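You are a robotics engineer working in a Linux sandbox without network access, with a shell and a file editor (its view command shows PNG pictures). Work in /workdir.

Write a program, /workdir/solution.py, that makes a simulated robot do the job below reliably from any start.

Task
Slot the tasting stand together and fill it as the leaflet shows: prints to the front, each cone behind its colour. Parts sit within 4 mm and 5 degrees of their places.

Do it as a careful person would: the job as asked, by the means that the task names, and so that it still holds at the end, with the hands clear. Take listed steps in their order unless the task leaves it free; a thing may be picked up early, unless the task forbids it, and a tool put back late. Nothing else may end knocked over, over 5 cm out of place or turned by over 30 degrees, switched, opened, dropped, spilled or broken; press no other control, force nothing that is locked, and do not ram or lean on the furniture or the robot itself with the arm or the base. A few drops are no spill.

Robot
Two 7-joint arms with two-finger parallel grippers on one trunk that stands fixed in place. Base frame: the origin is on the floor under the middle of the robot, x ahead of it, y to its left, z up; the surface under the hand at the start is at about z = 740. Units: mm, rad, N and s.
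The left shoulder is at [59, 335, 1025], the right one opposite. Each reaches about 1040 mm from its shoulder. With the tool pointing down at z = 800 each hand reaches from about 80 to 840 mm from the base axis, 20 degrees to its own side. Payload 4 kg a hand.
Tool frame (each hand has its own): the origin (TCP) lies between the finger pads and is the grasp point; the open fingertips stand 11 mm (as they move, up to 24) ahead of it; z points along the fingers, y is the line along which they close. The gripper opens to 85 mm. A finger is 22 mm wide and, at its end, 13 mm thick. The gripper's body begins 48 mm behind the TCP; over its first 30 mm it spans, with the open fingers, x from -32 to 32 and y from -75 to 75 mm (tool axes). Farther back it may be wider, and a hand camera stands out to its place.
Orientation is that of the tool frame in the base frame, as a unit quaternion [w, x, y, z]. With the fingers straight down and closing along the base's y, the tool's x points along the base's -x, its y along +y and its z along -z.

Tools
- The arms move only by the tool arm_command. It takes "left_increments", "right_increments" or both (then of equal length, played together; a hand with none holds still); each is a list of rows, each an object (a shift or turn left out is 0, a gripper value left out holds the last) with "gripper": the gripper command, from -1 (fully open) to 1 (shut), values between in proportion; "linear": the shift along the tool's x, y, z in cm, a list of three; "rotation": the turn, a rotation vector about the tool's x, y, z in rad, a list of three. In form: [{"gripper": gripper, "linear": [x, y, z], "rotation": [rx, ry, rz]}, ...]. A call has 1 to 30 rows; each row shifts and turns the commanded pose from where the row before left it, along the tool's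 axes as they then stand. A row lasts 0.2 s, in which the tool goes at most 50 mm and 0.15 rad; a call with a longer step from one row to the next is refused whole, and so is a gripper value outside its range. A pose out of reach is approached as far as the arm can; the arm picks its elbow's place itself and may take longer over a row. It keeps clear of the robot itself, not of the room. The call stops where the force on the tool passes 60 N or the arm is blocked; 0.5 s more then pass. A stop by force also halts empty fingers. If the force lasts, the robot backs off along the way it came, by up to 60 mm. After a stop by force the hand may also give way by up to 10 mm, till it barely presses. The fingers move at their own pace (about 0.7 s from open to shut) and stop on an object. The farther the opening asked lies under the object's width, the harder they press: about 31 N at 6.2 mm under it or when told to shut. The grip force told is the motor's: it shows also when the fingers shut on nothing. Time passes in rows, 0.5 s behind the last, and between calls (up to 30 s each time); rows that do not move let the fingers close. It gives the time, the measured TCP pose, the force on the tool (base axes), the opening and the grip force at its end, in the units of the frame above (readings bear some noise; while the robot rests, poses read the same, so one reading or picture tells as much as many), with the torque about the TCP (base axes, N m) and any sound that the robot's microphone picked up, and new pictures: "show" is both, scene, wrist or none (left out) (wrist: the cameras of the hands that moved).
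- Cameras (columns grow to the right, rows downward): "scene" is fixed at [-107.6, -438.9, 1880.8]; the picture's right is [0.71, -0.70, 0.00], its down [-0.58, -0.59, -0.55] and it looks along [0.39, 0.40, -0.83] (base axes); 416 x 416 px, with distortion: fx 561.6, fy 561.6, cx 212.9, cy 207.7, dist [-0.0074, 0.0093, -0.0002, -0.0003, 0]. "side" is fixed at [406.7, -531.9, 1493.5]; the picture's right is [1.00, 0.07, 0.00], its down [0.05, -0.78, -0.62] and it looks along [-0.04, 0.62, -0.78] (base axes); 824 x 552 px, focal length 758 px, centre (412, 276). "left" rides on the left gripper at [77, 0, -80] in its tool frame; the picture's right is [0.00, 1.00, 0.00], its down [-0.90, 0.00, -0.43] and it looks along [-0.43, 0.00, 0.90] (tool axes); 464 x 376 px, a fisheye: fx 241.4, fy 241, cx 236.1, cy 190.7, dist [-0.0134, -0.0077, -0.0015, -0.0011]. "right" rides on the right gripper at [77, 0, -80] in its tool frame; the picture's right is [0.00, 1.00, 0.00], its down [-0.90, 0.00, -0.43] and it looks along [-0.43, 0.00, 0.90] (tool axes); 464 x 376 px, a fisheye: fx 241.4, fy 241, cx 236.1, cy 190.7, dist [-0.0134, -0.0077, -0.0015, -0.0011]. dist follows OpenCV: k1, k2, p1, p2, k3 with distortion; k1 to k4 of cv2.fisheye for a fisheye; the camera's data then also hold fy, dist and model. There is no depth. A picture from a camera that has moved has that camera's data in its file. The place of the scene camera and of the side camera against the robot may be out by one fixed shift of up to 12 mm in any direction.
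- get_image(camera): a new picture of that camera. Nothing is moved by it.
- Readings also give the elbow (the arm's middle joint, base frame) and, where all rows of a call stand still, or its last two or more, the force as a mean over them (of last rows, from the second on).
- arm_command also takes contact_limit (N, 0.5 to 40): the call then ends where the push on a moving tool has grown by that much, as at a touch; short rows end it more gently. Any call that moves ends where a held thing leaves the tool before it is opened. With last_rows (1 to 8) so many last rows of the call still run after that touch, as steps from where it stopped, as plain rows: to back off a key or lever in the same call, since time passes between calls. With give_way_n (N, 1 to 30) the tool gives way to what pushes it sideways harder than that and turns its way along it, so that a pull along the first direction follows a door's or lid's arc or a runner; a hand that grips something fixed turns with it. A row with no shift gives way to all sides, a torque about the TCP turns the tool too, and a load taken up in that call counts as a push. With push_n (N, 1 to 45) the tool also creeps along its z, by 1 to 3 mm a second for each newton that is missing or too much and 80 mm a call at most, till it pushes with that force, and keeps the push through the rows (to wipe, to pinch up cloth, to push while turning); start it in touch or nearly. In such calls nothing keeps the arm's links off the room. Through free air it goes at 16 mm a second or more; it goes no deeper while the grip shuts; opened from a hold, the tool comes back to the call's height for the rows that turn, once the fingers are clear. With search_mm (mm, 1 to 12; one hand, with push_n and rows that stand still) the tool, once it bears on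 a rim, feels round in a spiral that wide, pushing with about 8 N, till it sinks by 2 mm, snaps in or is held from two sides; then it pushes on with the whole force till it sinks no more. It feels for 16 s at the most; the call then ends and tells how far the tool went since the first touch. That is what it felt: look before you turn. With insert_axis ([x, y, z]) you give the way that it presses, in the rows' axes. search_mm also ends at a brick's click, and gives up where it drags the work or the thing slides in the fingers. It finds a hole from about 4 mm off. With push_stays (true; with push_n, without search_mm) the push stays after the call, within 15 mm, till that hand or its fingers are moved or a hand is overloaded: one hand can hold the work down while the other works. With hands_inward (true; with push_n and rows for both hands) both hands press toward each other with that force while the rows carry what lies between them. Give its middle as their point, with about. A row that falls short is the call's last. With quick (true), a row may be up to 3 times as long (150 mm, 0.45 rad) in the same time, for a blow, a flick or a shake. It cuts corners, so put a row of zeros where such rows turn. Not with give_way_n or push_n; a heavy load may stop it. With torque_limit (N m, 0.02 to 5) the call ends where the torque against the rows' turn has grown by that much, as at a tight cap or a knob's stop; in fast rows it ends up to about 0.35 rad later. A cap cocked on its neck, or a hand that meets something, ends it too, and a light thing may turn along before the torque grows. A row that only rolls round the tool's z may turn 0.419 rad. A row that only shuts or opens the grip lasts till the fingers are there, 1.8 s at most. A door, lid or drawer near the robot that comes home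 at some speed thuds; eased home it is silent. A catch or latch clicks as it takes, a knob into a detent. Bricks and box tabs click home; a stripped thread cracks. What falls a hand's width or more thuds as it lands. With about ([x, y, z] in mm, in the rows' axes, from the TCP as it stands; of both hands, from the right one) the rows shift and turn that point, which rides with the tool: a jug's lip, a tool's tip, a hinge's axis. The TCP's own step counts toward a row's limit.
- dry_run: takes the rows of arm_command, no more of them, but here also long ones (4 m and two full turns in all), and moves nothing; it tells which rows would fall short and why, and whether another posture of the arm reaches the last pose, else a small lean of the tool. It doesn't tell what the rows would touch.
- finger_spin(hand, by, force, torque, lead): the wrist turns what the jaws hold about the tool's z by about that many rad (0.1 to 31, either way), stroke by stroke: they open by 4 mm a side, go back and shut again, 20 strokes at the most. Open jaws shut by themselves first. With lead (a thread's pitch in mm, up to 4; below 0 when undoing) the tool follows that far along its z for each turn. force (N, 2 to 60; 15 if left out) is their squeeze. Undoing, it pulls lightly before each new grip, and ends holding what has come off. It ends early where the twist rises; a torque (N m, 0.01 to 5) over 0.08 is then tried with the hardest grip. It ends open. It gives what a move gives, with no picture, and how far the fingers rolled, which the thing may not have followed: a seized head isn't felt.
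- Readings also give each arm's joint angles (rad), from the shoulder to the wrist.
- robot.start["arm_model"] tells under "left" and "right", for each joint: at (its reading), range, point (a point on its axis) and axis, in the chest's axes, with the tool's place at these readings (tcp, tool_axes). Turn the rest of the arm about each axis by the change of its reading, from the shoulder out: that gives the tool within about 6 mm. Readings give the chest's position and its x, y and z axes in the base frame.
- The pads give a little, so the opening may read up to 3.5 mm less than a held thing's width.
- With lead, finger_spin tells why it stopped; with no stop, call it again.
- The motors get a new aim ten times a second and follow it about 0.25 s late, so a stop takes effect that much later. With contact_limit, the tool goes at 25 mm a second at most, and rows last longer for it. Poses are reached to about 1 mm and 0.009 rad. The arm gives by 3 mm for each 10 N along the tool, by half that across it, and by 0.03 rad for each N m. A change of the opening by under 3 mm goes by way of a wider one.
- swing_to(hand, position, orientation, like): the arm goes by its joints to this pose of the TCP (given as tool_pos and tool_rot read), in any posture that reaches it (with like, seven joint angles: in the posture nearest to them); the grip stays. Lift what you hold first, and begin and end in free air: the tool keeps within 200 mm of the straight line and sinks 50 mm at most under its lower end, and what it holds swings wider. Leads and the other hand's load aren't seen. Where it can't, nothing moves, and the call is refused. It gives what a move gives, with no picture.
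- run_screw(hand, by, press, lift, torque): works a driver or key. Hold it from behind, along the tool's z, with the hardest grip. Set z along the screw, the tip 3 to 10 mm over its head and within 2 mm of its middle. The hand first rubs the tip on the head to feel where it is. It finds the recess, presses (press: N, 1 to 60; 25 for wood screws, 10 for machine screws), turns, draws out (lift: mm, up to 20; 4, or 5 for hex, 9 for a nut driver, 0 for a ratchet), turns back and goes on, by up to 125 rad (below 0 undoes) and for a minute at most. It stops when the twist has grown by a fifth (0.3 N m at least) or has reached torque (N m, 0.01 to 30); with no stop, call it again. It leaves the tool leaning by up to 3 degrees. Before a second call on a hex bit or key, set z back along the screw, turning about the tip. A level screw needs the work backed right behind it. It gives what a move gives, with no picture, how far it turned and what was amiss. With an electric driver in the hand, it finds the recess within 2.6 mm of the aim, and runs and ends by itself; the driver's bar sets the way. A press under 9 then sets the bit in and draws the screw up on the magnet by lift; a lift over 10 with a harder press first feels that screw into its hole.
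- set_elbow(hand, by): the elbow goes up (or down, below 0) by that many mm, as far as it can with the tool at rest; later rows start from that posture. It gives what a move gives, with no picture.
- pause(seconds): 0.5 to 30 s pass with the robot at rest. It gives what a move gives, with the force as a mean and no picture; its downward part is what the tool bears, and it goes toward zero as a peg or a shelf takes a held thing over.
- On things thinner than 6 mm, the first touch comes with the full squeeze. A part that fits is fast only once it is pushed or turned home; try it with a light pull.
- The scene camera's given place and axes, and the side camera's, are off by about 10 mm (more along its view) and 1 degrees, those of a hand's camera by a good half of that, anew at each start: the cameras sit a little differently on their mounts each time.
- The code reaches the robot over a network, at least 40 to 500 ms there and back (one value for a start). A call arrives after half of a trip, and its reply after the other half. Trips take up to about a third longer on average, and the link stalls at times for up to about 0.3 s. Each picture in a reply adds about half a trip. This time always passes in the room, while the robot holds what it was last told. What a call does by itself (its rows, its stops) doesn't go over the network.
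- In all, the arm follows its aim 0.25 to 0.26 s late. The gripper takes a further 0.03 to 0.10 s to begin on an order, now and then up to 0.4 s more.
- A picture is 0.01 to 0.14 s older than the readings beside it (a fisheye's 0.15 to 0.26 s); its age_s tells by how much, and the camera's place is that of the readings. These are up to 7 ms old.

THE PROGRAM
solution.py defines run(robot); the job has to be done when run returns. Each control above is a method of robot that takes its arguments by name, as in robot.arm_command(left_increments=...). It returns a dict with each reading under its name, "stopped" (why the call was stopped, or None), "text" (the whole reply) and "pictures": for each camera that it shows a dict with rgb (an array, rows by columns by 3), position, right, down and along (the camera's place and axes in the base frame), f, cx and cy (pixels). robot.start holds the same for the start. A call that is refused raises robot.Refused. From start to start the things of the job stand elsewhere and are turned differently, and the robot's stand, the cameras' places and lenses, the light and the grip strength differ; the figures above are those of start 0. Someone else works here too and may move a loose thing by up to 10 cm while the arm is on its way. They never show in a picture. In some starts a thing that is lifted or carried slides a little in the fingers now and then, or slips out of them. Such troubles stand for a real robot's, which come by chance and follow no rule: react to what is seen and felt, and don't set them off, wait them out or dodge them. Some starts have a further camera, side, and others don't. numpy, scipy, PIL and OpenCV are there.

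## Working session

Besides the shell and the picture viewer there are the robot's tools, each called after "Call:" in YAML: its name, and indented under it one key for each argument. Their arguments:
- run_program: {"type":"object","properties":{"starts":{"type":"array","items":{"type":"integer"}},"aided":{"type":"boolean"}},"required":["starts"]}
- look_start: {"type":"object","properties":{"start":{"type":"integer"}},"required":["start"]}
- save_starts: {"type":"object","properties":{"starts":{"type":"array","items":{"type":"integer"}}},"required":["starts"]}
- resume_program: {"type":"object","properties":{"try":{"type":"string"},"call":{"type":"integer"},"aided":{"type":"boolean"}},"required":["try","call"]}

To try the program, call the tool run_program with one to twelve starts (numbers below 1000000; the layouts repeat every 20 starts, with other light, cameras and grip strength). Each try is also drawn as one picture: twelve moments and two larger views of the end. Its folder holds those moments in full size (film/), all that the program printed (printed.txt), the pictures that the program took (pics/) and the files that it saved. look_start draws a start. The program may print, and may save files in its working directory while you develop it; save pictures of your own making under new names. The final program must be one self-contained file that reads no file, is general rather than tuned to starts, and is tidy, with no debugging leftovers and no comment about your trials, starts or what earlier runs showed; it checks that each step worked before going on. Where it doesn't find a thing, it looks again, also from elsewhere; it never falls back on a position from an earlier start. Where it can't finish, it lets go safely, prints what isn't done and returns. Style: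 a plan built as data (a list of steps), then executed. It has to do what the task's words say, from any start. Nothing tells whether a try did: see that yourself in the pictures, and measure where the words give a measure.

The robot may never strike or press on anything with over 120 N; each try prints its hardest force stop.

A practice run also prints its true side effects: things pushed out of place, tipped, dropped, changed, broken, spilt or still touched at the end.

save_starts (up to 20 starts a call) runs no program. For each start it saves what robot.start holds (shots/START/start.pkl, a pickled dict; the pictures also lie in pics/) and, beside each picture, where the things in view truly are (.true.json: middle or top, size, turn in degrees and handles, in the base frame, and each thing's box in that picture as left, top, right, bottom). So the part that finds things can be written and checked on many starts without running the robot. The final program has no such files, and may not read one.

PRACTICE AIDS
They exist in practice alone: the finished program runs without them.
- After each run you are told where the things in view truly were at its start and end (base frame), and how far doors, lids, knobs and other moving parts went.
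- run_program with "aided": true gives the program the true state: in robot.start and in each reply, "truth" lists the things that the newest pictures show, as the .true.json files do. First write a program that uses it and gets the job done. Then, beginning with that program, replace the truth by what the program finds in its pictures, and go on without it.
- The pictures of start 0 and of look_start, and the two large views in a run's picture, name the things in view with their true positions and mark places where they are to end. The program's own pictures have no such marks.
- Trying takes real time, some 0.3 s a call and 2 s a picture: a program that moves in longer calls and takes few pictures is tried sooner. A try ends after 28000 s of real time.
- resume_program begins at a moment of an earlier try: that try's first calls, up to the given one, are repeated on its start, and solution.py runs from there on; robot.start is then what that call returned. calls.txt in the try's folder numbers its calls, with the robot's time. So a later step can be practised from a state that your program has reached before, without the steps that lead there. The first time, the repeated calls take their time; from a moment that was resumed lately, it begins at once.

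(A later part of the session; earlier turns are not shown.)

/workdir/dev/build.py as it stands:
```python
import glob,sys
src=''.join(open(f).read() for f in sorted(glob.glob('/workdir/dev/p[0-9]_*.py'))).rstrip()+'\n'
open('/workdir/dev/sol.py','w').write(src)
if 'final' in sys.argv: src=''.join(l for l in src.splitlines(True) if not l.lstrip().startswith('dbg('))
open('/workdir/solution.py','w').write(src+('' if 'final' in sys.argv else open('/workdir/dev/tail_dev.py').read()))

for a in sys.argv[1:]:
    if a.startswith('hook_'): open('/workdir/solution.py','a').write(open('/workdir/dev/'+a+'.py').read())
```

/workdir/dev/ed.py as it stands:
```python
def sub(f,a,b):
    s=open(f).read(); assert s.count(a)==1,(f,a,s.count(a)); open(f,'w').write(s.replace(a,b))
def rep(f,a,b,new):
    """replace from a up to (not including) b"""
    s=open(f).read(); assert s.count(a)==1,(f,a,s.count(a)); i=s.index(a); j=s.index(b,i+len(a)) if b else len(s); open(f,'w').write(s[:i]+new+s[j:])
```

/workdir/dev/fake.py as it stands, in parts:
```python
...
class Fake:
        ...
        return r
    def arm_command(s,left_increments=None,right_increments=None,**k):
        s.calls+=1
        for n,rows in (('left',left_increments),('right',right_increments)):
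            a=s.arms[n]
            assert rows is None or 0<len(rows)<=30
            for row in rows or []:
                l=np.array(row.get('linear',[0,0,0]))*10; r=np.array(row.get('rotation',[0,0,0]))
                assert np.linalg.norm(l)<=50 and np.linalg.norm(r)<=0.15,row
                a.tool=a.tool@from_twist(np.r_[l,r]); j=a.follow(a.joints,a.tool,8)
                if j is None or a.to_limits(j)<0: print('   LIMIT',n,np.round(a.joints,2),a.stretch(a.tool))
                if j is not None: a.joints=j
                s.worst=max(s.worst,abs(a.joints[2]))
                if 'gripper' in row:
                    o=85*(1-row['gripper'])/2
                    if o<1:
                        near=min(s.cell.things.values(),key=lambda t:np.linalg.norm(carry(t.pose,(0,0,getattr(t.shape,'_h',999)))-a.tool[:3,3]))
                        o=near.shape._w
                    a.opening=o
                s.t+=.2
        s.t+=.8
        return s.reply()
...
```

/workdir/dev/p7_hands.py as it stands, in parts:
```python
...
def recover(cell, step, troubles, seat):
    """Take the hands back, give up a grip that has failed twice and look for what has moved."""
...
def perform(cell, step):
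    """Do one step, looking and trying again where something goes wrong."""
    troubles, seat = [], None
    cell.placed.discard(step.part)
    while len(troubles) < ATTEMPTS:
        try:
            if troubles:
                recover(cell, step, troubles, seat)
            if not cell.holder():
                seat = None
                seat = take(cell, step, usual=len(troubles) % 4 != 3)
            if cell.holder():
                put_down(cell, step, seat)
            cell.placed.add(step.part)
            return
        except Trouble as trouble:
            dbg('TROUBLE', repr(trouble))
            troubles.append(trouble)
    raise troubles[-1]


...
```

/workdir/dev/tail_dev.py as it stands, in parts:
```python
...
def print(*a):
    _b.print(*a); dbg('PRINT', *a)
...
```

View /workdir/dev/ends042b.png

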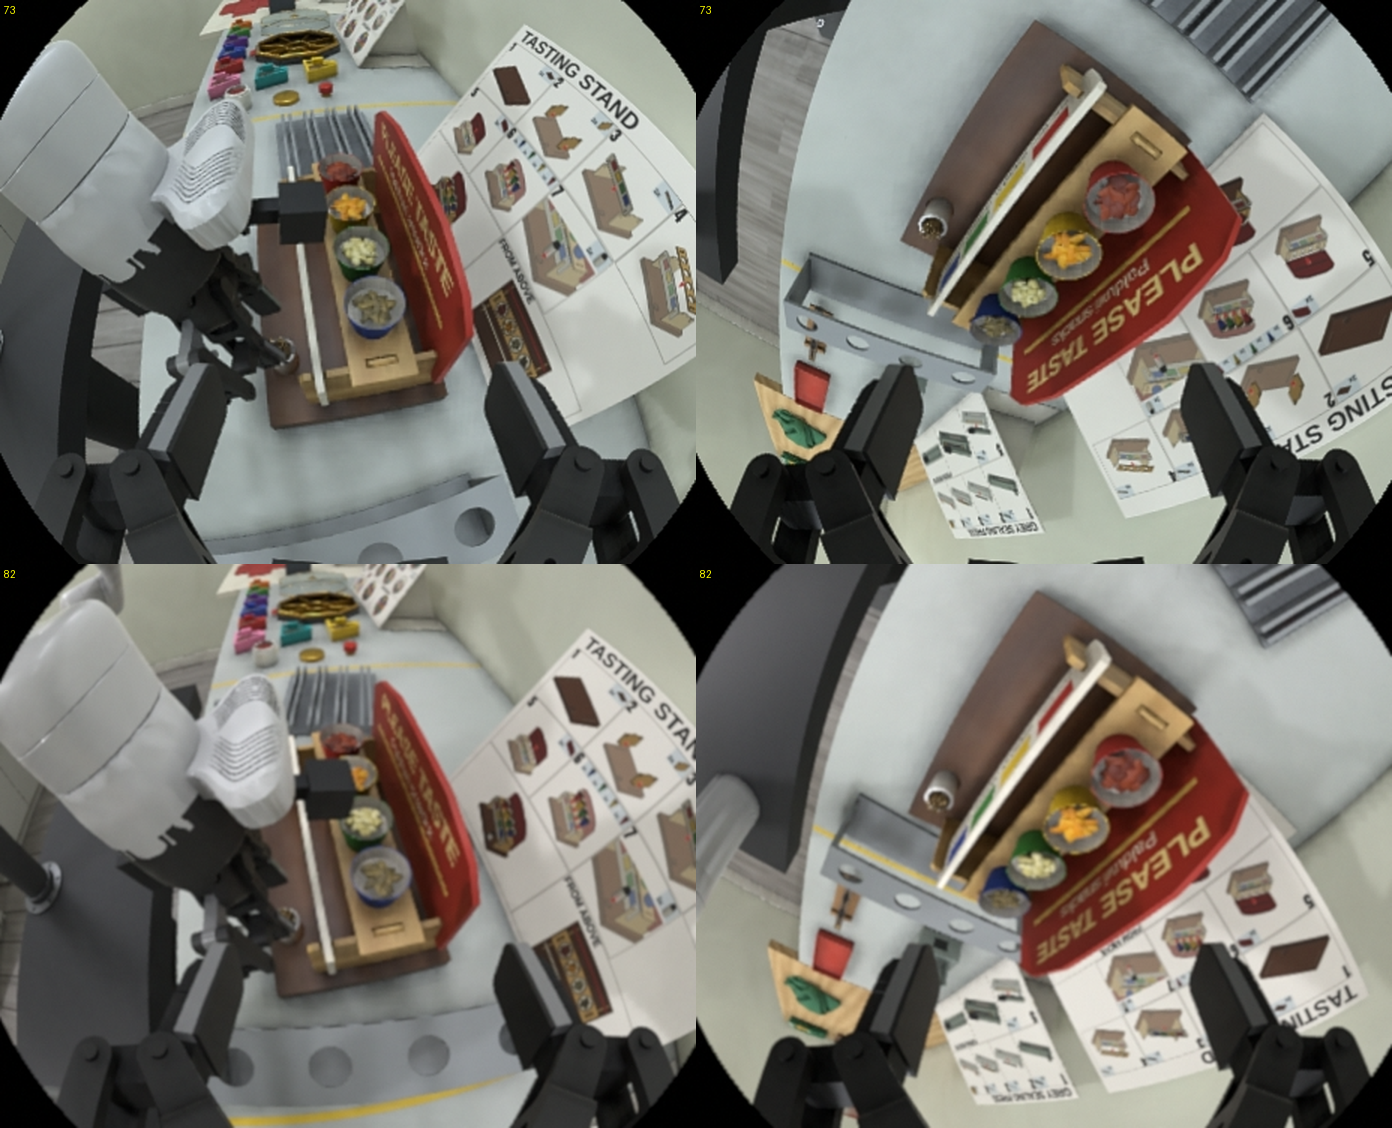

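```bash
cd /workdir/dev; mkdir -p bak/042; cp p[0-9]_*.py ../solution.py bak/042/; PYTHONPATH=. python3 - <<'E'
from ed import sub
sub('p7_hands.py','''            if troubles:
                recover(cell, step, troubles, seat)
''','''            if troubles:
                print("Trying the %s again: %s." % (step.part, troubles[-1]))
                recover(cell, step, troubles, seat)
''')
E
python3 build.py final; diff bak/042/solution.py ../solution.py
```

```text
2243a2244
>                 print("Trying the %s again: %s." % (step.part, troubles[-1]))
```

Call:
run_program:
  starts: [85,86,87,88,89,90,91,92,40213,731456,98017,555038]

```text
start 85: the program ran to its end; ended at 847 s after 330 calls; force stops 0; side effects: none; picture: runs/043_start85/film.png
truly, at the start (base frame, mm): stand plinth middle [580.0, -11.0, 752.0], turned -88.0 degrees; side board middle [516.0, 288.0, 795.0], turned -82.0 degrees; side board middle [557.0, 294.0, 795.0], turned -82.0 degrees; label rail middle [474.0, 282.0, 771.0], turned -82.0 degrees; sign board middle [599.0, 299.0, 813.0], turned -82.0 degrees; cone shelf middle [370.0, 212.0, 757.0], turned -101.0 degrees; red sample cone middle [568.0, -278.0, 806.0], turned -96.0 degrees; yellow sample cone middle [417.0, -263.0, 806.0], turned -96.0 degrees; green sample cone middle [644.0, -285.0, 806.0], turned -96.0 degrees; blue sample cone middle [492.0, -271.0, 806.0], turned -96.0 degrees; toothpick pot middle [432.0, -51.0, 769.0], turned 36.0 degrees; board rest middle [537.0, 291.0, 752.0], turned -82.0 degrees; shelf rest middle [370.0, 212.0, 747.0], turned -101.0 degrees; cone carrier middle [530.0, -274.0, 782.0], turned -96.0 degrees; leaflet middle [795.0, -20.0, 873.0], turned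 -90.0 degrees; burnt heating bar middle [386.0, -445.0, 756.0], turned -90.0 degrees
truly, at the end (base frame, mm): stand plinth middle [580.0, -11.0, 752.0], turned -88.0 degrees; side board middle [603.0, -126.0, 798.0], turned 2.0 degrees; side board middle [593.0, 104.0, 798.0], turned -178.0 degrees; label rail middle [548.0, -13.0, 824.0], turned -88.0 degrees; sign board middle [648.0, -8.0, 866.0], turned -88.0 degrees; cone shelf middle [598.0, -10.0, 842.0], turned -88.0 degrees; red sample cone middle [594.0, 69.0, 826.0], turned -72.0 degrees; yellow sample cone middle [596.0, 16.0, 826.0], turned -74.0 degrees; green sample cone middle [599.0, -37.0, 826.0], turned -88.0 degrees; blue sample cone middle [601.0, -90.0, 826.0], turned -57.0 degrees; toothpick pot middle [518.0, -83.0, 777.0], turned -171.0 degrees; pink snack pot middle [380.0, 610.0, 765.0], turned -88.0 degrees; red snack pot middle [380.0, 722.0, 765.0], turned -87.0 degrees; red scrap tray middle [389.0, -725.0, 751.0], turned -90.0 degrees; seed jar middle [421.0, 500.0, 763.0], turned -90.0 degrees; press arm middle [566.0, -595.0, 827.0], turned -90.0 degrees
The stand is built and filled.

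start 86: the program ran to its end; ended at 1039 s after 335 calls; force stops 0; side effects: none; picture: runs/043_start86/film.png
truly, at the start (base frame, mm): stand plinth middle [405.0, 36.0, 752.0], turned -96.0 degrees; side board middle [449.0, 365.0, 795.0], turned -79.0 degrees; side board middle [490.0, 373.0, 795.0], turned -79.0 degrees; label rail middle [408.0, 357.0, 771.0], turned -79.0 degrees; sign board middle [532.0, 381.0, 813.0], turned -79.0 degrees; cone shelf middle [302.0, 333.0, 757.0], turned -81.0 degrees; red sample cone middle [448.0, -192.0, 806.0], turned -91.0 degrees; yellow sample cone middle [296.0, -190.0, 806.0], turned -91.0 degrees; green sample cone middle [524.0, -193.0, 806.0], turned -91.0 degrees; blue sample cone middle [372.0, -191.0, 806.0], turned -91.0 degrees; toothpick pot middle [354.0, -287.0, 769.0], turned -110.0 degrees; cone carrier middle [410.0, -192.0, 782.0], turned -91.0 degrees; leaflet middle [685.0, -51.0, 873.0], turned -88.0 degrees; board rest middle [470.0, 369.0, 752.0], turned -79.0 degrees; shelf rest middle [302.0, 333.0, 747.0], turned -81.0 degrees; burnt heating bar middle [286.0, -395.0, 756.0], turned -90.0 degrees
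truly, at the end (base frame, mm): stand plinth middle [405.0, 36.0, 752.0], turned -96.0 degrees; side board middle [412.0, -81.0, 798.0], turned -6.0 degrees; side board middle [435.0, 148.0, 798.0], turned 174.0 degrees; label rail middle [374.0, 39.0, 824.0], turned -96.0 degrees; sign board middle [473.0, 29.0, 866.0], turned -96.0 degrees; cone shelf middle [424.0, 34.0, 842.0], turned -96.0 degrees; red sample cone middle [431.0, 112.0, 826.0], turned 130.0 degrees; yellow sample cone middle [426.0, 60.0, 826.0], turned 84.0 degrees; green sample cone middle [421.0, 7.0, 826.0], turned 9.0 degrees; blue sample cone middle [416.0, -45.0, 826.0], turned -21.0 degrees; toothpick pot middle [334.0, -27.0, 777.0], turned 109.0 degrees; press arm middle [466.0, -545.0, 827.0], turned -90.0 degrees; pink snack pot middle [280.0, 660.0, 765.0], turned -88.0 degrees; thumb nut middle [466.0, -676.0, 803.0], turned -90.0 degrees; seed jar middle [321.0, 550.0, 763.0], turned -90.0 degrees; teal snack pot middle [393.0, 659.0, 765.0], turned -94.0 degrees
The stand is built and filled.

start 87: the program ran to its end; ended at 969 s after 357 calls; force stops 0; side effects: none; picture: runs/043_start87/film.png
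truly, at the start (base frame, mm): stand plinth middle [516.0, 11.0, 752.0], turned -92.0 degrees; side board middle [503.0, 361.0, 795.0], turned -98.0 degrees; side board middle [545.0, 355.0, 795.0], turned -98.0 degrees; label rail middle [462.0, 367.0, 771.0], turned -98.0 degrees; sign board middle [586.0, 350.0, 813.0], turned -98.0 degrees; cone shelf middle [315.0, 297.0, 757.0], turned -99.0 degrees; red sample cone middle [460.0, -223.0, 806.0], turned -85.0 degrees; yellow sample cone middle [309.0, -236.0, 806.0], turned -85.0 degrees; green sample cone middle [536.0, -216.0, 806.0], turned -85.0 degrees; blue sample cone middle [385.0, -230.0, 806.0], turned -85.0 degrees; toothpick pot middle [307.0, -3.0, 769.0], turned -169.0 degrees; cone carrier middle [423.0, -226.0, 782.0], turned -85.0 degrees; board rest middle [524.0, 358.0, 752.0], turned -98.0 degrees; shelf rest middle [315.0, 297.0, 747.0], turned -99.0 degrees; burnt heating bar middle [336.0, -395.0, 756.0], turned -90.0 degrees; card rest middle [336.0, -395.0, 746.0], turned -90.0 degrees
truly, at the end (base frame, mm): stand plinth middle [517.0, 11.0, 752.0], turned -92.0 degrees; side board middle [531.0, -104.0, 798.0], turned 178.0 degrees; side board middle [539.0, 126.0, 798.0], turned 178.0 degrees; label rail middle [485.0, 12.0, 824.0], turned -92.0 degrees; sign board middle [585.0, 9.0, 866.0], turned -92.0 degrees; cone shelf middle [535.0, 11.0, 842.0], turned -92.0 degrees; red sample cone middle [538.0, 90.0, 826.0], turned -47.0 degrees; yellow sample cone middle [536.0, 38.0, 826.0], turned 88.0 degrees; green sample cone middle [534.0, -17.0, 826.0], turned 13.0 degrees; blue sample cone middle [533.0, -69.0, 826.0], turned -1.0 degrees; toothpick pot middle [449.0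, -57.0, 777.0], turned -36.0 degrees; pink snack pot middle [330.0, 660.0, 765.0], turned -88.0 degrees; seed jar middle [371.0, 550.0, 763.0], turned -90.0 degrees; red scrap tray middle [339.0, -675.0, 751.0], turned -90.0 degrees; press arm middle [516.0, -545.0, 827.0], turned -90.0 degrees; red snack pot middle [330.0, 772.0, 765.0], turned -87.0 degrees
The stand is built and filled.

start 88: the program ran to its end; ended at 922 s after 360 calls; force stops 0; side effects: none; picture: runs/043_start88/film.png
truly, at the start (base frame, mm): stand plinth middle [401.0, -36.0, 752.0], turned -90.0 degrees; side board middle [452.0, 291.0, 795.0], turned -75.0 degrees; side board middle [493.0, 302.0, 795.0], turned -75.0 degrees; label rail middle [412.0, 280.0, 771.0], turned -75.0 degrees; sign board middle [533.0, 313.0, 813.0], turned -75.0 degrees; cone shelf middle [275.0, 291.0, 757.0], turned -80.0 degrees; red sample cone middle [439.0, -235.0, 806.0], turned -90.0 degrees; yellow sample cone middle [287.0, -235.0, 806.0], turned -90.0 degrees; green sample cone middle [515.0, -235.0, 806.0], turned -90.0 degrees; blue sample cone middle [363.0, -235.0, 806.0], turned -90.0 degrees; toothpick pot middle [453.0, -327.0, 769.0], turned -130.0 degrees; cone carrier middle [401.0, -235.0, 782.0], turned -90.0 degrees; board rest middle [473.0, 296.0, 752.0], turned -75.0 degrees; press arm middle [466.0, -595.0, 827.0], turned -90.0 degrees; burnt heating bar middle [286.0, -445.0, 756.0], turned -90.0 degrees; shelf rest middle [275.0, 291.0, 747.0], turned -80.0 degrees
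truly, at the end (base frame, mm): stand plinth middle [401.0, -37.0, 752.0], turned -91.0 degrees; side board middle [418.0, -152.0, 798.0], turned -1.0 degrees; side board middle [421.0, 78.0, 798.0], turned -1.0 degrees; label rail middle [370.0, -36.0, 824.0], turned -91.0 degrees; sign board middle [469.0, -38.0, 866.0], turned -91.0 degrees; cone shelf middle [419.0, -37.0, 842.0], turned -91.0 degrees; red sample cone middle [420.0, 43.0, 826.0], turned -45.0 degrees; yellow sample cone middle [419.0, -10.0, 826.0], turned 76.0 degrees; green sample cone middle [419.0, -63.0, 826.0], turned 15.0 degrees; blue sample cone middle [418.0, -116.0, 825.0], turned 52.0 degrees; toothpick pot middle [336.0, -105.0, 777.0], turned 153.0 degrees; press arm middle [466.0, -595.0, 827.0], turned -90.0 degrees; pink snack pot middle [280.0, 610.0, 765.0], turned -88.0 degrees; cloth cover middle [466.0, -610.0, 798.0], turned -90.0 degrees; red snack pot middle [280.0, 722.0, 765.0], turned -87.0 degrees; teal snack pot middle [393.0, 609.0, 765.0], turned -94.0 degrees
The stand is built and filled.

start 89: the program ran to its end; ended at 895 s after 336 calls; force stops 0; side effects: none; picture: runs/043_start89/film.png
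truly, at the start (base frame, mm): stand plinth middle [477.0, 5.0, 752.0], turned -15.0 degrees; side board middle [506.0, 279.0, 795.0], turned -80.0 degrees; side board middle [547.0, 286.0, 795.0], turned -80.0 degrees; label rail middle [465.0, 271.0, 771.0], turned -80.0 degrees; sign board middle [589.0, 293.0, 813.0], turned -80.0 degrees; cone shelf middle [314.0, 298.0, 757.0], turned -83.0 degrees; red sample cone middle [464.0, -211.0, 806.0], turned -98.0 degrees; yellow sample cone middle [313.0, -191.0, 806.0], turned -98.0 degrees; green sample cone middle [539.0, -221.0, 806.0], turned -98.0 degrees; blue sample cone middle [389.0, -201.0, 806.0], turned -98.0 degrees; toothpick pot middle [432.0, -358.0, 769.0], turned 11.0 degrees; board rest middle [527.0, 282.0, 752.0], turned -80.0 degrees; cone carrier middle [426.0, -206.0, 782.0], turned -98.0 degrees; leaflet middle [747.0, 13.0, 873.0], turned -89.0 degrees; shelf rest middle [314.0, 298.0, 747.0], turned -83.0 degrees; thumb nut middle [516.0, -494.0, 803.0], turned -90.0 degrees
truly, at the end (base frame, mm): stand plinth middle [477.0, 5.0, 752.0], turned -15.0 degrees; side board middle [593.0, -7.0, 798.0], turned 75.0 degrees; side board middle [372.0, 53.0, 798.0], turned 75.0 degrees; label rail middle [469.0, -25.0, 824.0], turned -15.0 degrees; sign board middle [496.0, 71.0, 866.0], turned -15.0 degrees; cone shelf middle [482.0, 22.0, 842.0], turned 165.0 degrees; red sample cone middle [406.0, 43.0, 826.0], turned -14.0 degrees; yellow sample cone middle [457.0, 30.0, 826.0], turned 165.0 degrees; green sample cone middle [508.0, 15.0, 826.0], turned -15.0 degrees; blue sample cone middle [559.0, 1.0, 825.0], turned 21.0 degrees; toothpick pot middle [529.0, -77.0, 777.0],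 turned 176.0 degrees; pink snack pot middle [330.0, 610.0, 765.0], turned -88.0 degrees; red snack pot middle [330.0, 723.0, 765.0], turned -87.0 degrees; press arm middle [516.0, -595.0, 827.0], turned -90.0 degrees; red scrap tray middle [339.0, -725.0, 751.0], turned -90.0 degrees; teal snack pot middle [443.0, 610.0, 765.0], turned -94.0 degrees
The stand is built and filled.

start 90: the program ran to its end; ended at 945 s after 355 calls; force stops 0; side effects: none; picture: runs/043_start90/film.png
truly, at the start (base frame, mm): stand plinth middle [524.0, -116.0, 752.0], turned -88.0 degrees; side board middle [478.0, 198.0, 795.0], turned -104.0 degrees; side board middle [519.0, 187.0, 795.0], turned -104.0 degrees; label rail middle [437.0, 208.0, 771.0], turned -104.0 degrees; sign board middle [560.0, 177.0, 813.0], turned -104.0 degrees; cone shelf middle [322.0, 119.0, 757.0], turned -96.0 degrees; red sample cone middle [485.0, -361.0, 806.0], turned -83.0 degrees; yellow sample cone middle [334.0, -379.0, 806.0], turned -83.0 degrees; green sample cone middle [561.0, -353.0, 806.0], turned -83.0 degrees; blue sample cone middle [410.0, -370.0, 806.0], turned -83.0 degrees; toothpick pot middle [349.0, -165.0, 769.0], turned 141.0 degrees; cone carrier middle [447.0, -366.0, 782.0], turned -83.0 degrees; board rest middle [499.0, 192.0, 752.0], turned -104.0 degrees; leaflet middle [744.0, -107.0, 873.0], turned -92.0 degrees; shelf rest middle [322.0, 119.0, 747.0], turned -96.0 degrees; burnt heating bar middle [336.0, -545.0, 756.0], turned -90.0 degrees
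truly, at the end (base frame, mm): stand plinth middle [524.0, -116.0, 752.0], turned -88.0 degrees; side board middle [547.0, -230.0, 798.0], turned -178.0 degrees; side board middle [539.0, 0.0, 798.0], turned -178.0 degrees; label rail middle [493.0, -117.0, 824.0], turned -88.0 degrees; sign board middle [593.0, -114.0, 866.0], turned -88.0 degrees; cone shelf middle [543.0, -115.0, 842.0], turned 92.0 degrees; red sample cone middle [540.0, -35.0, 826.0], turned 47.0 degrees; yellow sample cone middle [542.0, -89.0, 826.0], turned 123.0 degrees; green sample cone middle [544.0, -142.0, 826.0], turned 47.0 degrees; blue sample cone middle [546.0, -194.0, 826.0], turned 47.0 degrees; toothpick pot middle [461.0, -189.0, 777.0], turned -7.0 degrees; red snack pot middle [330.0, 623.0, 765.0], turned -87.0 degrees; blue snack pot middle [330.0, 734.0, 765.0], turned -94.0 degrees; burnt heating bar middle [336.0, -545.0, 756.0], turned -90.0 degrees; press arm middle [516.0, -695.0, 827.0], turned -90.0 degrees; pink snack pot middle [330.0, 510.0, 765.0], turned -88.0 degrees
The stand is built and filled.

start 91: the program ran to its end; ended at 1222 s after 393 calls; force stops 0; side effects: none; picture: runs/043_start91/film.png
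truly, at the start (base frame, mm): stand plinth middle [414.0, -80.0, 752.0], turned 146.0 degrees; side board middle [437.0, 246.0, 795.0], turned -100.0 degrees; side board middle [478.0, 239.0, 795.0], turned -100.0 degrees; label rail middle [395.0, 253.0, 771.0], turned -100.0 degrees; sign board middle [520.0, 232.0, 813.0], turned -100.0 degrees; cone shelf middle [271.0, 249.0, 757.0], turned -86.0 degrees; red sample cone middle [439.0, -285.0, 806.0], turned -90.0 degrees; yellow sample cone middle [287.0, -285.0, 806.0], turned -90.0 degrees; green sample cone middle [515.0, -285.0, 806.0], turned -90.0 degrees; blue sample cone middle [363.0, -285.0, 806.0], turned -90.0 degrees; toothpick pot middle [399.0, -414.0, 769.0], turned -33.0 degrees; cone carrier middle [401.0, -285.0, 782.0], turned -90.0 degrees; leaflet middle [695.0, -70.0, 873.0], turned -90.0 degrees; burnt heating bar middle [286.0, -495.0, 756.0], turned -90.0 degrees; board rest middle [458.0, 243.0, 752.0], turned -100.0 degrees; card rest middle [286.0, -495.0, 746.0], turned -90.0 degrees
truly, at the end (base frame, mm): stand plinth middle [414.0, -78.0, 752.0], turned 146.0 degrees; side board middle [499.0, -158.0, 798.0], turned -124.0 degrees; side board middle [309.0, -29.0, 798.0], turned -124.0 degrees; label rail middle [432.0, -53.0, 824.0], turned 146.0 degrees; sign board middle [376.0, -135.0, 866.0], turned 146.0 degrees; cone shelf middle [404.0, -93.0, 842.0], turned 146.0 degrees; red sample cone middle [470.0, -138.0, 826.0], turned 11.0 degrees; yellow sample cone middle [286.0, -284.0, 806.0], turned -89.0 degrees; green sample cone middle [382.0, -78.0, 826.0], turned 87.0 degrees; blue sample cone middle [362.0, -284.0, 806.0], turned -90.0 degrees; toothpick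 pot middle [399.0, -414.0, 769.0], turned -33.0 degrees; press arm middle [466.0, -645.0, 827.0], turned -90.0 degrees; red snack pot middle [280.0, 673.0, 765.0], turned -87.0 degrees; cloth cover middle [466.0, -660.0, 798.0], turned -90.0 degrees; pink snack pot middle [280.0, 560.0, 765.0], turned -88.0 degrees; teal snack pot middle [393.0, 560.0, 765.0], turned -94.0 degrees
Trying the yellow cone again: no free way for the right arm.
Trying the yellow cone again: no free way for the right arm.
Trying the yellow cone again: no free way for the right arm.
Trying the yellow cone again: no free way for the right arm.
Trying the yellow cone again: no free way for the right arm.
Trying the yellow cone again: no free way for the right arm.
Trying the yellow cone again: no free way for the right arm.
Trying the yellow cone again: no free way for the right arm.
Stopped: no free way for the right arm.
Not in place: yellow cone, blue cone, toothpick pot.

start 92: the program ran to its end; ended at 865 s after 321 calls; force stops 0; side effects: none; picture: runs/043_start92/film.png
truly, at the start (base frame, mm): stand plinth middle [519.0, -109.0, 752.0], turned -86.0 degrees; side board middle [487.0, 196.0, 795.0], turned -87.0 degrees; side board middle [529.0, 198.0, 795.0], turned -87.0 degrees; label rail middle [445.0, 195.0, 771.0], turned -87.0 degrees; sign board middle [571.0, 200.0, 813.0], turned -87.0 degrees; cone shelf middle [361.0, 199.0, 757.0], turned -97.0 degrees; red sample cone middle [487.0, -346.0, 806.0], turned -88.0 degrees; yellow sample cone middle [335.0, -351.0, 806.0], turned -88.0 degrees; green sample cone middle [563.0, -344.0, 806.0], turned -88.0 degrees; blue sample cone middle [411.0, -348.0, 806.0], turned -88.0 degrees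; toothpick pot middle [385.0, -99.0, 769.0], turned -21.0 degrees; cone carrier middle [449.0, -347.0, 782.0], turned -88.0 degrees; leaflet middle [731.0, -139.0, 873.0], turned -90.0 degrees; shelf rest middle [361.0, 199.0, 747.0], turned -97.0 degrees; board rest middle [508.0, 197.0, 752.0], turned -87.0 degrees; burnt heating bar middle [336.0, -545.0, 756.0], turned -90.0 degrees
truly, at the end (base frame, mm): stand plinth middle [519.0, -109.0, 752.0], turned -86.0 degrees; side board middle [545.0, -222.0, 798.0], turned -176.0 degrees; side board middle [530.0, 7.0, 798.0], turned 4.0 degrees; label rail middle [487.0, -111.0, 824.0], turned -86.0 degrees; sign board middle [587.0, -105.0, 866.0], turned -86.0 degrees; cone shelf middle [537.0, -107.0, 842.0], turned -86.0 degrees; red sample cone middle [531.0, -28.0, 826.0], turned -41.0 degrees; yellow sample cone middle [535.0, -81.0, 826.0], turned 94.0 degrees; green sample cone middle [538.0, -134.0, 826.0], turned 33.0 degrees; blue sample cone middle [542.0, -186.0, 826.0], turned 19.0 degrees; toothpick pot middle [458.0, -182.0, 777.0], turned 28.0 degrees; red snack pot middle [330.0, 623.0, 765.0], turned -87.0 degrees; burnt heating bar middle [336.0, -545.0, 756.0], turned -90.0 degrees; press arm middle [516.0, -695.0, 827.0], turned -90.0 degrees; pink snack pot middle [330.0, 510.0, 765.0], turned -88.0 degrees; card rest middle [336.0, -545.0, 746.0], turned -90.0 degrees
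The stand is built and filled.

start 40213: the program ran to its end; ended at 981 s after 359 calls; force stops 0; side effects: none; picture: runs/043_start40213/film.png
truly, at the start (base frame, mm): stand plinth middle [553.0, -5.0, 752.0], turned -90.0 degrees; side board middle [562.0, 300.0, 795.0], turned -88.0 degrees; side board middle [604.0, 301.0, 795.0], turned -88.0 degrees; label rail middle [520.0, 299.0, 771.0], turned -88.0 degrees; sign board middle [646.0, 302.0, 813.0], turned -88.0 degrees; cone shelf middle [368.0, 283.0, 757.0], turned -83.0 degrees; red sample cone middle [542.0, -275.0, 806.0], turned -84.0 degrees; yellow sample cone middle [391.0, -291.0, 806.0], turned -84.0 degrees; green sample cone middle [618.0, -266.0, 806.0], turned -84.0 degrees; blue sample cone middle [467.0, -283.0, 806.0], turned -84.0 degrees; toothpick pot middle [353.0, 22.0, 769.0], turned 137.0 degrees; cone carrier middle [504.0, -279.0, 782.0], turned -84.0 degrees; shelf rest middle [368.0, 283.0, 747.0], turned -83.0 degrees; leaflet middle [786.0, -2.0, 873.0], turned -89.0 degrees; board rest middle [583.0, 300.0, 752.0], turned -88.0 degrees; burnt heating bar middle [386.0, -445.0, 756.0], turned -90.0 degrees
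truly, at the end (base frame, mm): stand plinth middle [552.0, -5.0, 752.0], turned -90.0 degrees; side board middle [570.0, -120.0, 798.0], turned 0.0 degrees; side board middle [571.0, 110.0, 798.0], turned -180.0 degrees; label rail middle [521.0, -5.0, 824.0], turned -90.0 degrees; sign board middle [620.0, -5.0, 866.0], turned -90.0 degrees; cone shelf middle [571.0, -4.0, 842.0], turned 90.0 degrees; red sample cone middle [571.0, 75.0, 826.0], turned 15.0 degrees; yellow sample cone middle [570.0, 23.0, 826.0], turned 51.0 degrees; green sample cone middle [571.0, -31.0, 826.0], turned 31.0 degrees; blue sample cone middle [571.0, -84.0, 826.0], turned 17.0 degrees; toothpick pot middle [486.0, -75.0, 777.0], turned -86.0 degrees; pink snack pot middle [380.0, 610.0, 765.0], turned -88.0 degrees; red scrap tray middle [389.0, -725.0, 751.0], turned -90.0 degrees; seed jar middle [421.0, 500.0, 763.0], turned -90.0 degrees; press arm middle [566.0, -595.0, 827.0], turned -90.0 degrees; teal snack pot middle [493.0, 610.0, 765.0], turned -94.0 degrees
Trying the cone shelf again: the cone shelf slipped out of the hand.
The stand is built and filled.

start 731456: the program ran to its end; ended at 966 s after 345 calls; force stops 0; side effects: none; picture: runs/043_start731456/film.png
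truly, at the start (base frame, mm): stand plinth middle [594.0, -20.0, 752.0], turned -32.0 degrees; side board middle [613.0, 311.0, 795.0], turned -81.0 degrees; side board middle [654.0, 318.0, 795.0], turned -81.0 degrees; label rail middle [571.0, 304.0, 771.0], turned -81.0 degrees; sign board middle [696.0, 325.0, 813.0], turned -81.0 degrees; cone shelf middle [473.0, 292.0, 757.0], turned -89.0 degrees; red sample cone middle [625.0, -245.0, 806.0], turned -90.0 degrees; yellow sample cone middle [473.0, -245.0, 806.0], turned -90.0 degrees; green sample cone middle [701.0, -245.0, 806.0], turned -90.0 degrees; blue sample cone middle [549.0, -245.0, 806.0], turned -90.0 degrees; toothpick pot middle [445.0, -342.0, 769.0], turned -176.0 degrees; cone carrier middle [587.0, -245.0, 782.0], turned -90.0 degrees; shelf rest middle [473.0, 292.0, 747.0], turned -89.0 degrees; board rest middle [634.0, 315.0, 752.0], turned -81.0 degrees; burnt heating bar middle [486.0, -445.0, 756.0], turned -90.0 degrees; card rest middle [486.0, -445.0, 746.0], turned -90.0 degrees
truly, at the end (base frame, mm): stand plinth middle [593.0, -20.0, 752.0], turned -32.0 degrees; side board middle [701.0, -65.0, 798.0], turned -122.0 degrees; side board middle [505.0, 55.0, 798.0], turned 58.0 degrees; label rail middle [577.0, -47.0, 824.0], turned -31.0 degrees; sign board middle [629.0, 38.0, 866.0], turned -31.0 degrees; cone shelf middle [604.0, -4.0, 842.0], turned -31.0 degrees; red sample cone middle [536.0, 37.0, 826.0], turned 13.0 degrees; yellow sample cone middle [581.0, 9.0, 826.0], turned 74.0 degrees; green sample cone middle [626.0, -18.0, 826.0], turned -77.0 degrees; blue sample cone middle [671.0, -46.0, 826.0], turned 28.0 degrees; toothpick pot middle [619.0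, -113.0, 777.0], turned -27.0 degrees; pink snack pot middle [480.0, 610.0, 765.0], turned -88.0 degrees; red scrap tray middle [489.0, -725.0, 751.0], turned -90.0 degrees; seed jar middle [521.0, 500.0, 763.0], turned -90.0 degrees; burnt heating bar middle [486.0, -445.0, 756.0], turned -90.0 degrees; card rest middle [486.0, -445.0, 746.0], turned -90.0 degrees
The stand is built and filled.

start 98017: the program ran to its end; ended at 943 s after 332 calls; force stops 0; side effects: none; picture: runs/043_start98017/film.png
truly, at the start (base frame, mm): stand plinth middle [458.0, -7.0, 752.0], turned -89.0 degrees; side board middle [418.0, 291.0, 795.0], turned -93.0 degrees; side board middle [460.0, 288.0, 795.0], turned -93.0 degrees; label rail middle [376.0, 293.0, 771.0], turned -93.0 degrees; sign board middle [502.0, 286.0, 813.0], turned -93.0 degrees; cone shelf middle [259.0, 257.0, 757.0], turned -97.0 degrees; red sample cone middle [412.0, -252.0, 806.0], turned -107.0 degrees; yellow sample cone middle [266.0, -208.0, 806.0], turned -107.0 degrees; green sample cone middle [484.0, -274.0, 806.0], turned -107.0 degrees; blue sample cone middle [339.0, -230.0, 806.0], turned -107.0 degrees; toothpick pot middle [328.0, 75.0, 769.0], turned -49.0 degrees; board rest middle [439.0, 289.0, 752.0], turned -93.0 degrees; cone carrier middle [375.0, -241.0, 782.0], turned -107.0 degrees; leaflet middle [676.0, -28.0, 873.0], turned -89.0 degrees; shelf rest middle [259.0, 257.0, 747.0], turned -97.0 degrees; cover knob middle [506.0, 500.0, 753.0], turned 90.0 degrees
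truly, at the end (base frame, mm): stand plinth middle [458.0, -7.0, 752.0], turned -89.0 degrees; side board middle [479.0, -121.0, 798.0], turned 1.0 degrees; side board middle [474.0, 109.0, 798.0], turned -179.0 degrees; label rail middle [426.0, -7.0, 824.0], turned -89.0 degrees; sign board middle [527.0, -6.0, 866.0], turned -89.0 degrees; cone shelf middle [476.0, -6.0, 842.0], turned -89.0 degrees; red sample cone middle [474.0, 73.0, 826.0], turned -89.0 degrees; yellow sample cone middle [475.0, 21.0, 826.0], turned -75.0 degrees; green sample cone middle [477.0, -33.0, 826.0], turned -89.0 degrees; blue sample cone middle [477.0, -84.0, 826.0], turned 17.0 degrees; toothpick pot middle [394.0, -78.0, 777.0], turned -93.0 degrees; press arm middle [466.0, -595.0, 827.0], turned -90.0 degrees; pink snack pot middle [280.0, 610.0, 765.0], turned -88.0 degrees; red snack pot middle [280.0, 723.0, 765.0], turned -87.0 degrees; cloth cover middle [466.0, -610.0, 798.0], turned -90.0 degrees; teal snack pot middle [393.0, 610.0, 765.0], turned -94.0 degrees
The stand is built and filled.

start 555038: the program ran to its end; ended at 968 s after 350 calls; force stops 0; side effects: none; picture: runs/043_start555038/film.png
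truly, at the start (base frame, mm): stand plinth middle [458.0, 31.0, 752.0], turned 81.0 degrees; side board middle [456.0, 350.0, 795.0], turned -98.0 degrees; side board middle [498.0, 344.0, 795.0], turned -98.0 degrees; label rail middle [415.0, 356.0, 771.0], turned -98.0 degrees; sign board middle [539.0, 338.0, 813.0], turned -98.0 degrees; cone shelf middle [296.0, 331.0, 757.0], turned -105.0 degrees; red sample cone middle [411.0, -200.0, 806.0], turned -94.0 degrees; yellow sample cone middle [259.0, -189.0, 806.0], turned -94.0 degrees; green sample cone middle [486.0, -205.0, 806.0], turned -94.0 degrees; blue sample cone middle [335.0, -194.0, 806.0], turned -94.0 degrees; toothpick pot middle [240.0, 34.0, 769.0], turned 78.0 degrees; cone carrier middle [373.0, -197.0, 782.0], turned -94.0 degrees; board rest middle [477.0, 347.0, 752.0], turned -98.0 degrees; leaflet middle [694.0, -2.0, 873.0], turned -90.0 degrees; shelf rest middle [296.0, 331.0, 747.0], turned -105.0 degrees; cover knob middle [506.0, 550.0, 753.0], turned 90.0 degrees
truly, at the end (base frame, mm): stand plinth middle [458.0, 31.0, 752.0], turned 82.0 degrees; side board middle [422.0, -80.0, 798.0], turned -8.0 degrees; side board middle [456.0, 147.0, 798.0], turned 172.0 degrees; label rail middle [489.0, 26.0, 824.0], turned 82.0 degrees; sign board middle [389.0, 41.0, 866.0], turned 82.0 degrees; cone shelf middle [440.0, 34.0, 842.0], turned -98.0 degrees; red sample cone middle [428.0, -45.0, 826.0], turned 66.0 degrees; yellow sample cone middle [435.0, 7.0, 826.0], turned -143.0 degrees; green sample cone middle [443.0, 60.0, 826.0], turned -98.0 degrees; blue sample cone middle [451.0, 112.0, 826.0], turned -112.0 degrees; toothpick pot middle [534.0, 91.0, 777.0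], turned -155.0 degrees; press arm middle [466.0, -545.0, 827.0], turned -90.0 degrees; pink snack pot middle [280.0, 660.0, 765.0], turned -88.0 degrees; seed jar middle [321.0, 550.0, 763.0], turned -90.0 degrees; teal snack pot middle [393.0, 660.0, 765.0], turned -94.0 degrees; red scrap tray middle [289.0, -675.0, 751.0], turned -90.0 degrees
The stand is built and filled.
```

View /workdir/runs/043_start91/film.png

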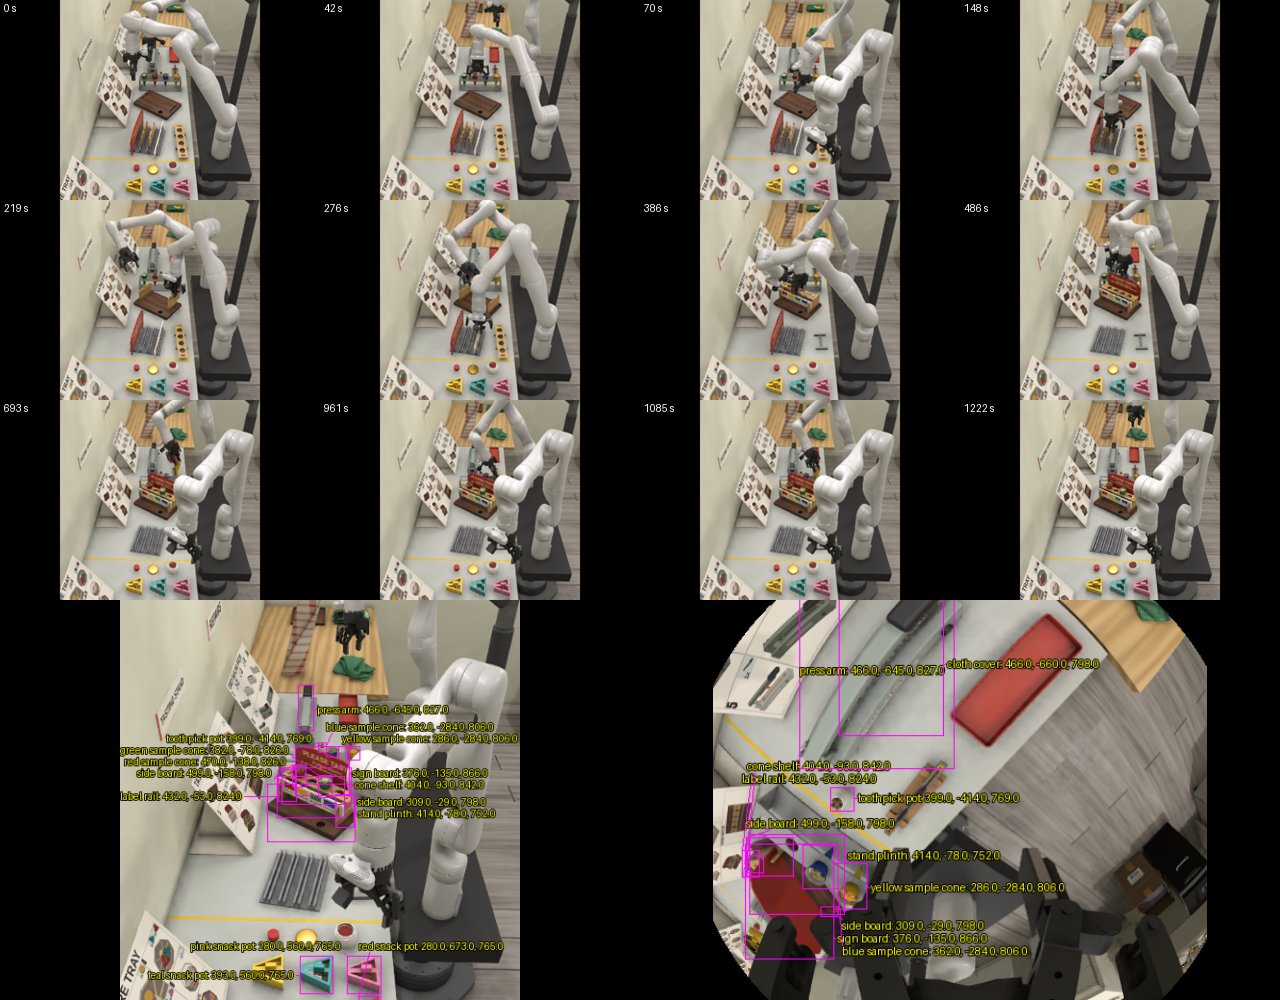

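```bash
cd /workdir; sed -n '265,400p' runs/043_start91/calls.txt | tr '\n' ';' | sed 's/arm_command/a/g'; echo; ls runs/043_start91/pics | grep png | tail -30 | tr '\n' ' '; ls -d runs/*_start11 runs/*_start31 runs/*_start51 runs/*_start71; cat dev/fake.py | head -120; cat dev/fk.sh
```

```text
265 693.7 s a;266 700.2 s a;267 705.7 s a;268 707.5 s a;269 710.2 s a;270 713.0 s a;271 716.7 s a;272 718.1 s a;273 722.0 s a;274 723.0 s a;275 725.4 s a;276 726.4 s a;277 729.8 s a;278 730.8 s a;279 737.6 s a;280 738.5 s a;281 770.0 s a;282 774.8 s a;283 775.8 s a;284 777.8 s a;285 778.8 s a;286 780.7 s a;287 781.9 s a;288 783.0 s a;289 784.2 s a;290 785.4 s a;291 787.4 s a;292 789.4 s a;293 794.8 s a;294 803.1 s a;295 820.5 s a;296 821.7 s a;297 828.3 s a;298 833.7 s a;299 835.3 s a;300 838.1 s a;301 840.9 s a;302 844.5 s a;303 845.9 s a;304 849.9 s a;305 850.9 s a;306 853.4 s a;307 854.4 s a;308 857.7 s a;309 858.7 s a;310 865.5 s a;311 866.5 s a;312 897.9 s a;313 901.7 s a;314 902.7 s a;315 904.7 s a;316 905.7 s a;317 907.9 s a;318 909.9 s a;319 912.1 s a;320 917.5 s a;321 926.5 s a;322 942.2 s a;323 943.4 s a;324 944.6 s a;325 945.8 s a;326 947.0 s a;327 948.4 s a;328 955.0 s a;329 960.6 s a;330 962.6 s a;331 965.4 s a;332 968.2 s a;333 971.9 s a;334 973.2 s a;335 977.1 s a;336 978.1 s a;337 980.6 s a;338 981.6 s a;339 985.0 s a;340 986.0 s a;341 992.8 s a;342 993.8 s a;343 1025.2 s a;344 1030.1 s a;345 1031.0 s a;346 1033.1 s a;347 1034.1 s a;348 1035.4 s a;349 1037.2 s a;350 1038.4 s a;351 1039.5 s a;352 1041.7 s a;353 1043.9 s a;354 1049.3 s a;355 1058.2 s a;356 1076.3 s a;357 1077.5 s a;358 1078.7 s a;359 1085.3 s a;360 1090.9 s a;361 1092.7 s a;362 1095.5 s a;363 1098.2 s a;364 1101.9 s a;365 1103.3 s a;366 1107.2 s a;367 1108.2 s a;368 1110.5 s a;369 1111.5 s a;370 1114.8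 s a;371 1115.8 s a;372 1122.7 s a;373 1123.6 s a;374 1155.1 s a;375 1159.9 s a;376 1160.9 s a;377 1163.0 s a;378 1164.0 s a;379 1166.1 s a;380 1168.1 s a;381 1170.3 s a;382 1175.7 s a;383 1185.8 s a;384 1197.2 s a;385 1198.4 s a;386 1199.6 s a;387 1200.8 s a;388 1202.0 s a;389 1208.5 s a;390 1213.9 s a;391 1215.7 s a;392 1218.5 s a;393 1222.3 s a;
282_right.png 283_left.png 290_right.png 291_left.png 294_right.png 296_right.png 316_right.png 318_right.png 321_right.png 323_right.png 327_right.png 329_right.png 350_right.png 352_right.png 354_right.png 357_right.png 360_right.png 362_right.png 384_right.png 386_right.png 388_right.png 390_right.png 394_right.png 396_right.png 417_right.png 419_right.png 421_right.png 423_right.png 427_right.png 429_right.png runs/009_start11
runs/015_start31
runs/017_start11
runs/021_start11
runs/022_start51
runs/027_start71
"""kinematic stand-in: checks plan + routes without vision or physics"""
import builtins,traceback,os
from world import *
import sol
VERB=os.environ.get('V')
sol.dbg=lambda *a: VERB and print(*a)
class Fake:
    class Refused(Exception): pass
    def __init__(s,st):
        s.start=st; s.arms={n:Arm(n,st) for n in ('left','right')}; s.t=0; s.calls=0; s.cell=None; s.worst=0
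    def reply(s):
        r={'stopped':None,'text':'','time_s':s.t,'pictures':{}}
        for n,a in s.arms.items():
            x,y,z,w=Rotation.from_matrix(a.tool[:3,:3]).as_quat()
            r.update({n+'_tool_pos':a.tool[:3,3].copy(),n+'_tool_rot':[w,x,y,z],n+'_joint angles':a.joints.copy(),n+'_grip_width':a.opening,n+'_force':[0,0,0],n+'_torque':[0,0,0]})
        return r
    def arm_command(s,left_increments=None,right_increments=None,**k):
        s.calls+=1
        for n,rows in (('left',left_increments),('right',right_increments)):
            a=s.arms[n]
            assert rows is None or 0<len(rows)<=30
            for row in rows or []:
                l=np.array(row.get('linear',[0,0,0]))*10; r=np.array(row.get('rotation',[0,0,0]))
                assert np.linalg.norm(l)<=50 and np.linalg.norm(r)<=0.15,row
                a.tool=a.tool@from_twist(np.r_[l,r]); j=a.follow(a.joints,a.tool,8)
                if j is None or a.to_limits(j)<0: print('   LIMIT',n,np.round(a.joints,2),a.stretch(a.tool))
                if j is not None: a.joints=j
                s.worst=max(s.worst,abs(a.joints[2]))
                if 'gripper' in row:
                    o=85*(1-row['gripper'])/2
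                    if o<1:
                        near=min(s.cell.things.values(),key=lambda t:np.linalg.norm(carry(t.pose,(0,0,getattr(t.shape,'_h',999)))-a.tool[:3,3]))
                        o=near.shape._w
                    a.opening=o
                s.t+=.2
        s.t+=.8
        return s.reply()
    def swing_to(s,hand,position,orientation,like):
        s.arms[hand].joints=np.array(like); s.t+=3; return s.reply()
    def pause(s,seconds): return s.reply()
def setup(s,things=None):
    rb=Fake(start(s)); T=things or true_things(s)
    for t in T.values():
        for sh,h,w in ((SIDE,100,6),(SIGN,130,6),(SHELF,10,52)):
            sh._h,sh._w=h,w
        if t.name=='label rail': t.shape._h,t.shape._w=50,6
        if isinstance(t.shape,Cone): t.shape._h,t.shape._w=105,45
        if isinstance(t.shape,Pot): t.shape._h,t.shape._w=45,28
    def survey(cell):
        rb.cell=cell; cell.things=T; cell.calibrated=True
        for a in cell.arms: cell.park(a)
        return CONE_COLOURS
    sol.survey=survey
    sol.Cell.look=lambda self,arm: None
    sol.fit=lambda *a,**k:[(1.0,100)]
    return rb
if __name__=='__main__':
    pw=sol.post_watcher
    for s in map(int,sys.argv[1:]):
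        rb=setup(s); t=time.process_time(); W=[]
        def pw2(cell,arm,*a):
            r=pw(cell,arm,*a)
            W.append(arm.name[0]+('%.1f'%abs(unit(arm.load.pose[:3,3]-carry(r[0].tool,MOUNT[:3,3]))@arm.load.pose[:3,1]) if r else '-')); return r
        sol.post_watcher=pw2
        try: sol.run(rb); res='ok'
        except Exception as e: res=repr(e)+' '+' < '.join(f.name for f in traceback.extract_tb(e.__traceback__)[2:])
        print(s,res,' '.join(W),'sim %.0fs calls %d cpu %.0fs q3 %.1f'%(rb.t,rb.calls,time.process_time()-t,rb.worst),flush=True)
export OMP_NUM_THREADS=1 OPENBLAS_NUM_THREADS=1; cd /workdir/dev
(timeout 550 python3 fake.py 0 1 2 3 4 5 6 7 8 9 > /tmp/f1 2>&1 &  timeout 550 python3 fake.py 10 11 12 13 14 15 16 17 18 19 > /tmp/f2 2>&1; wait); cat /tmp/f1 /tmp/f2 | cut -c1-200 | head -70
```

Call:
save_starts:
  starts: [91]

```text
shots/91: start.pkl, pics/000_scene.true.json, pics/000_right.true.json, pics/000_left.true.json, pics/000_side.true.json
```

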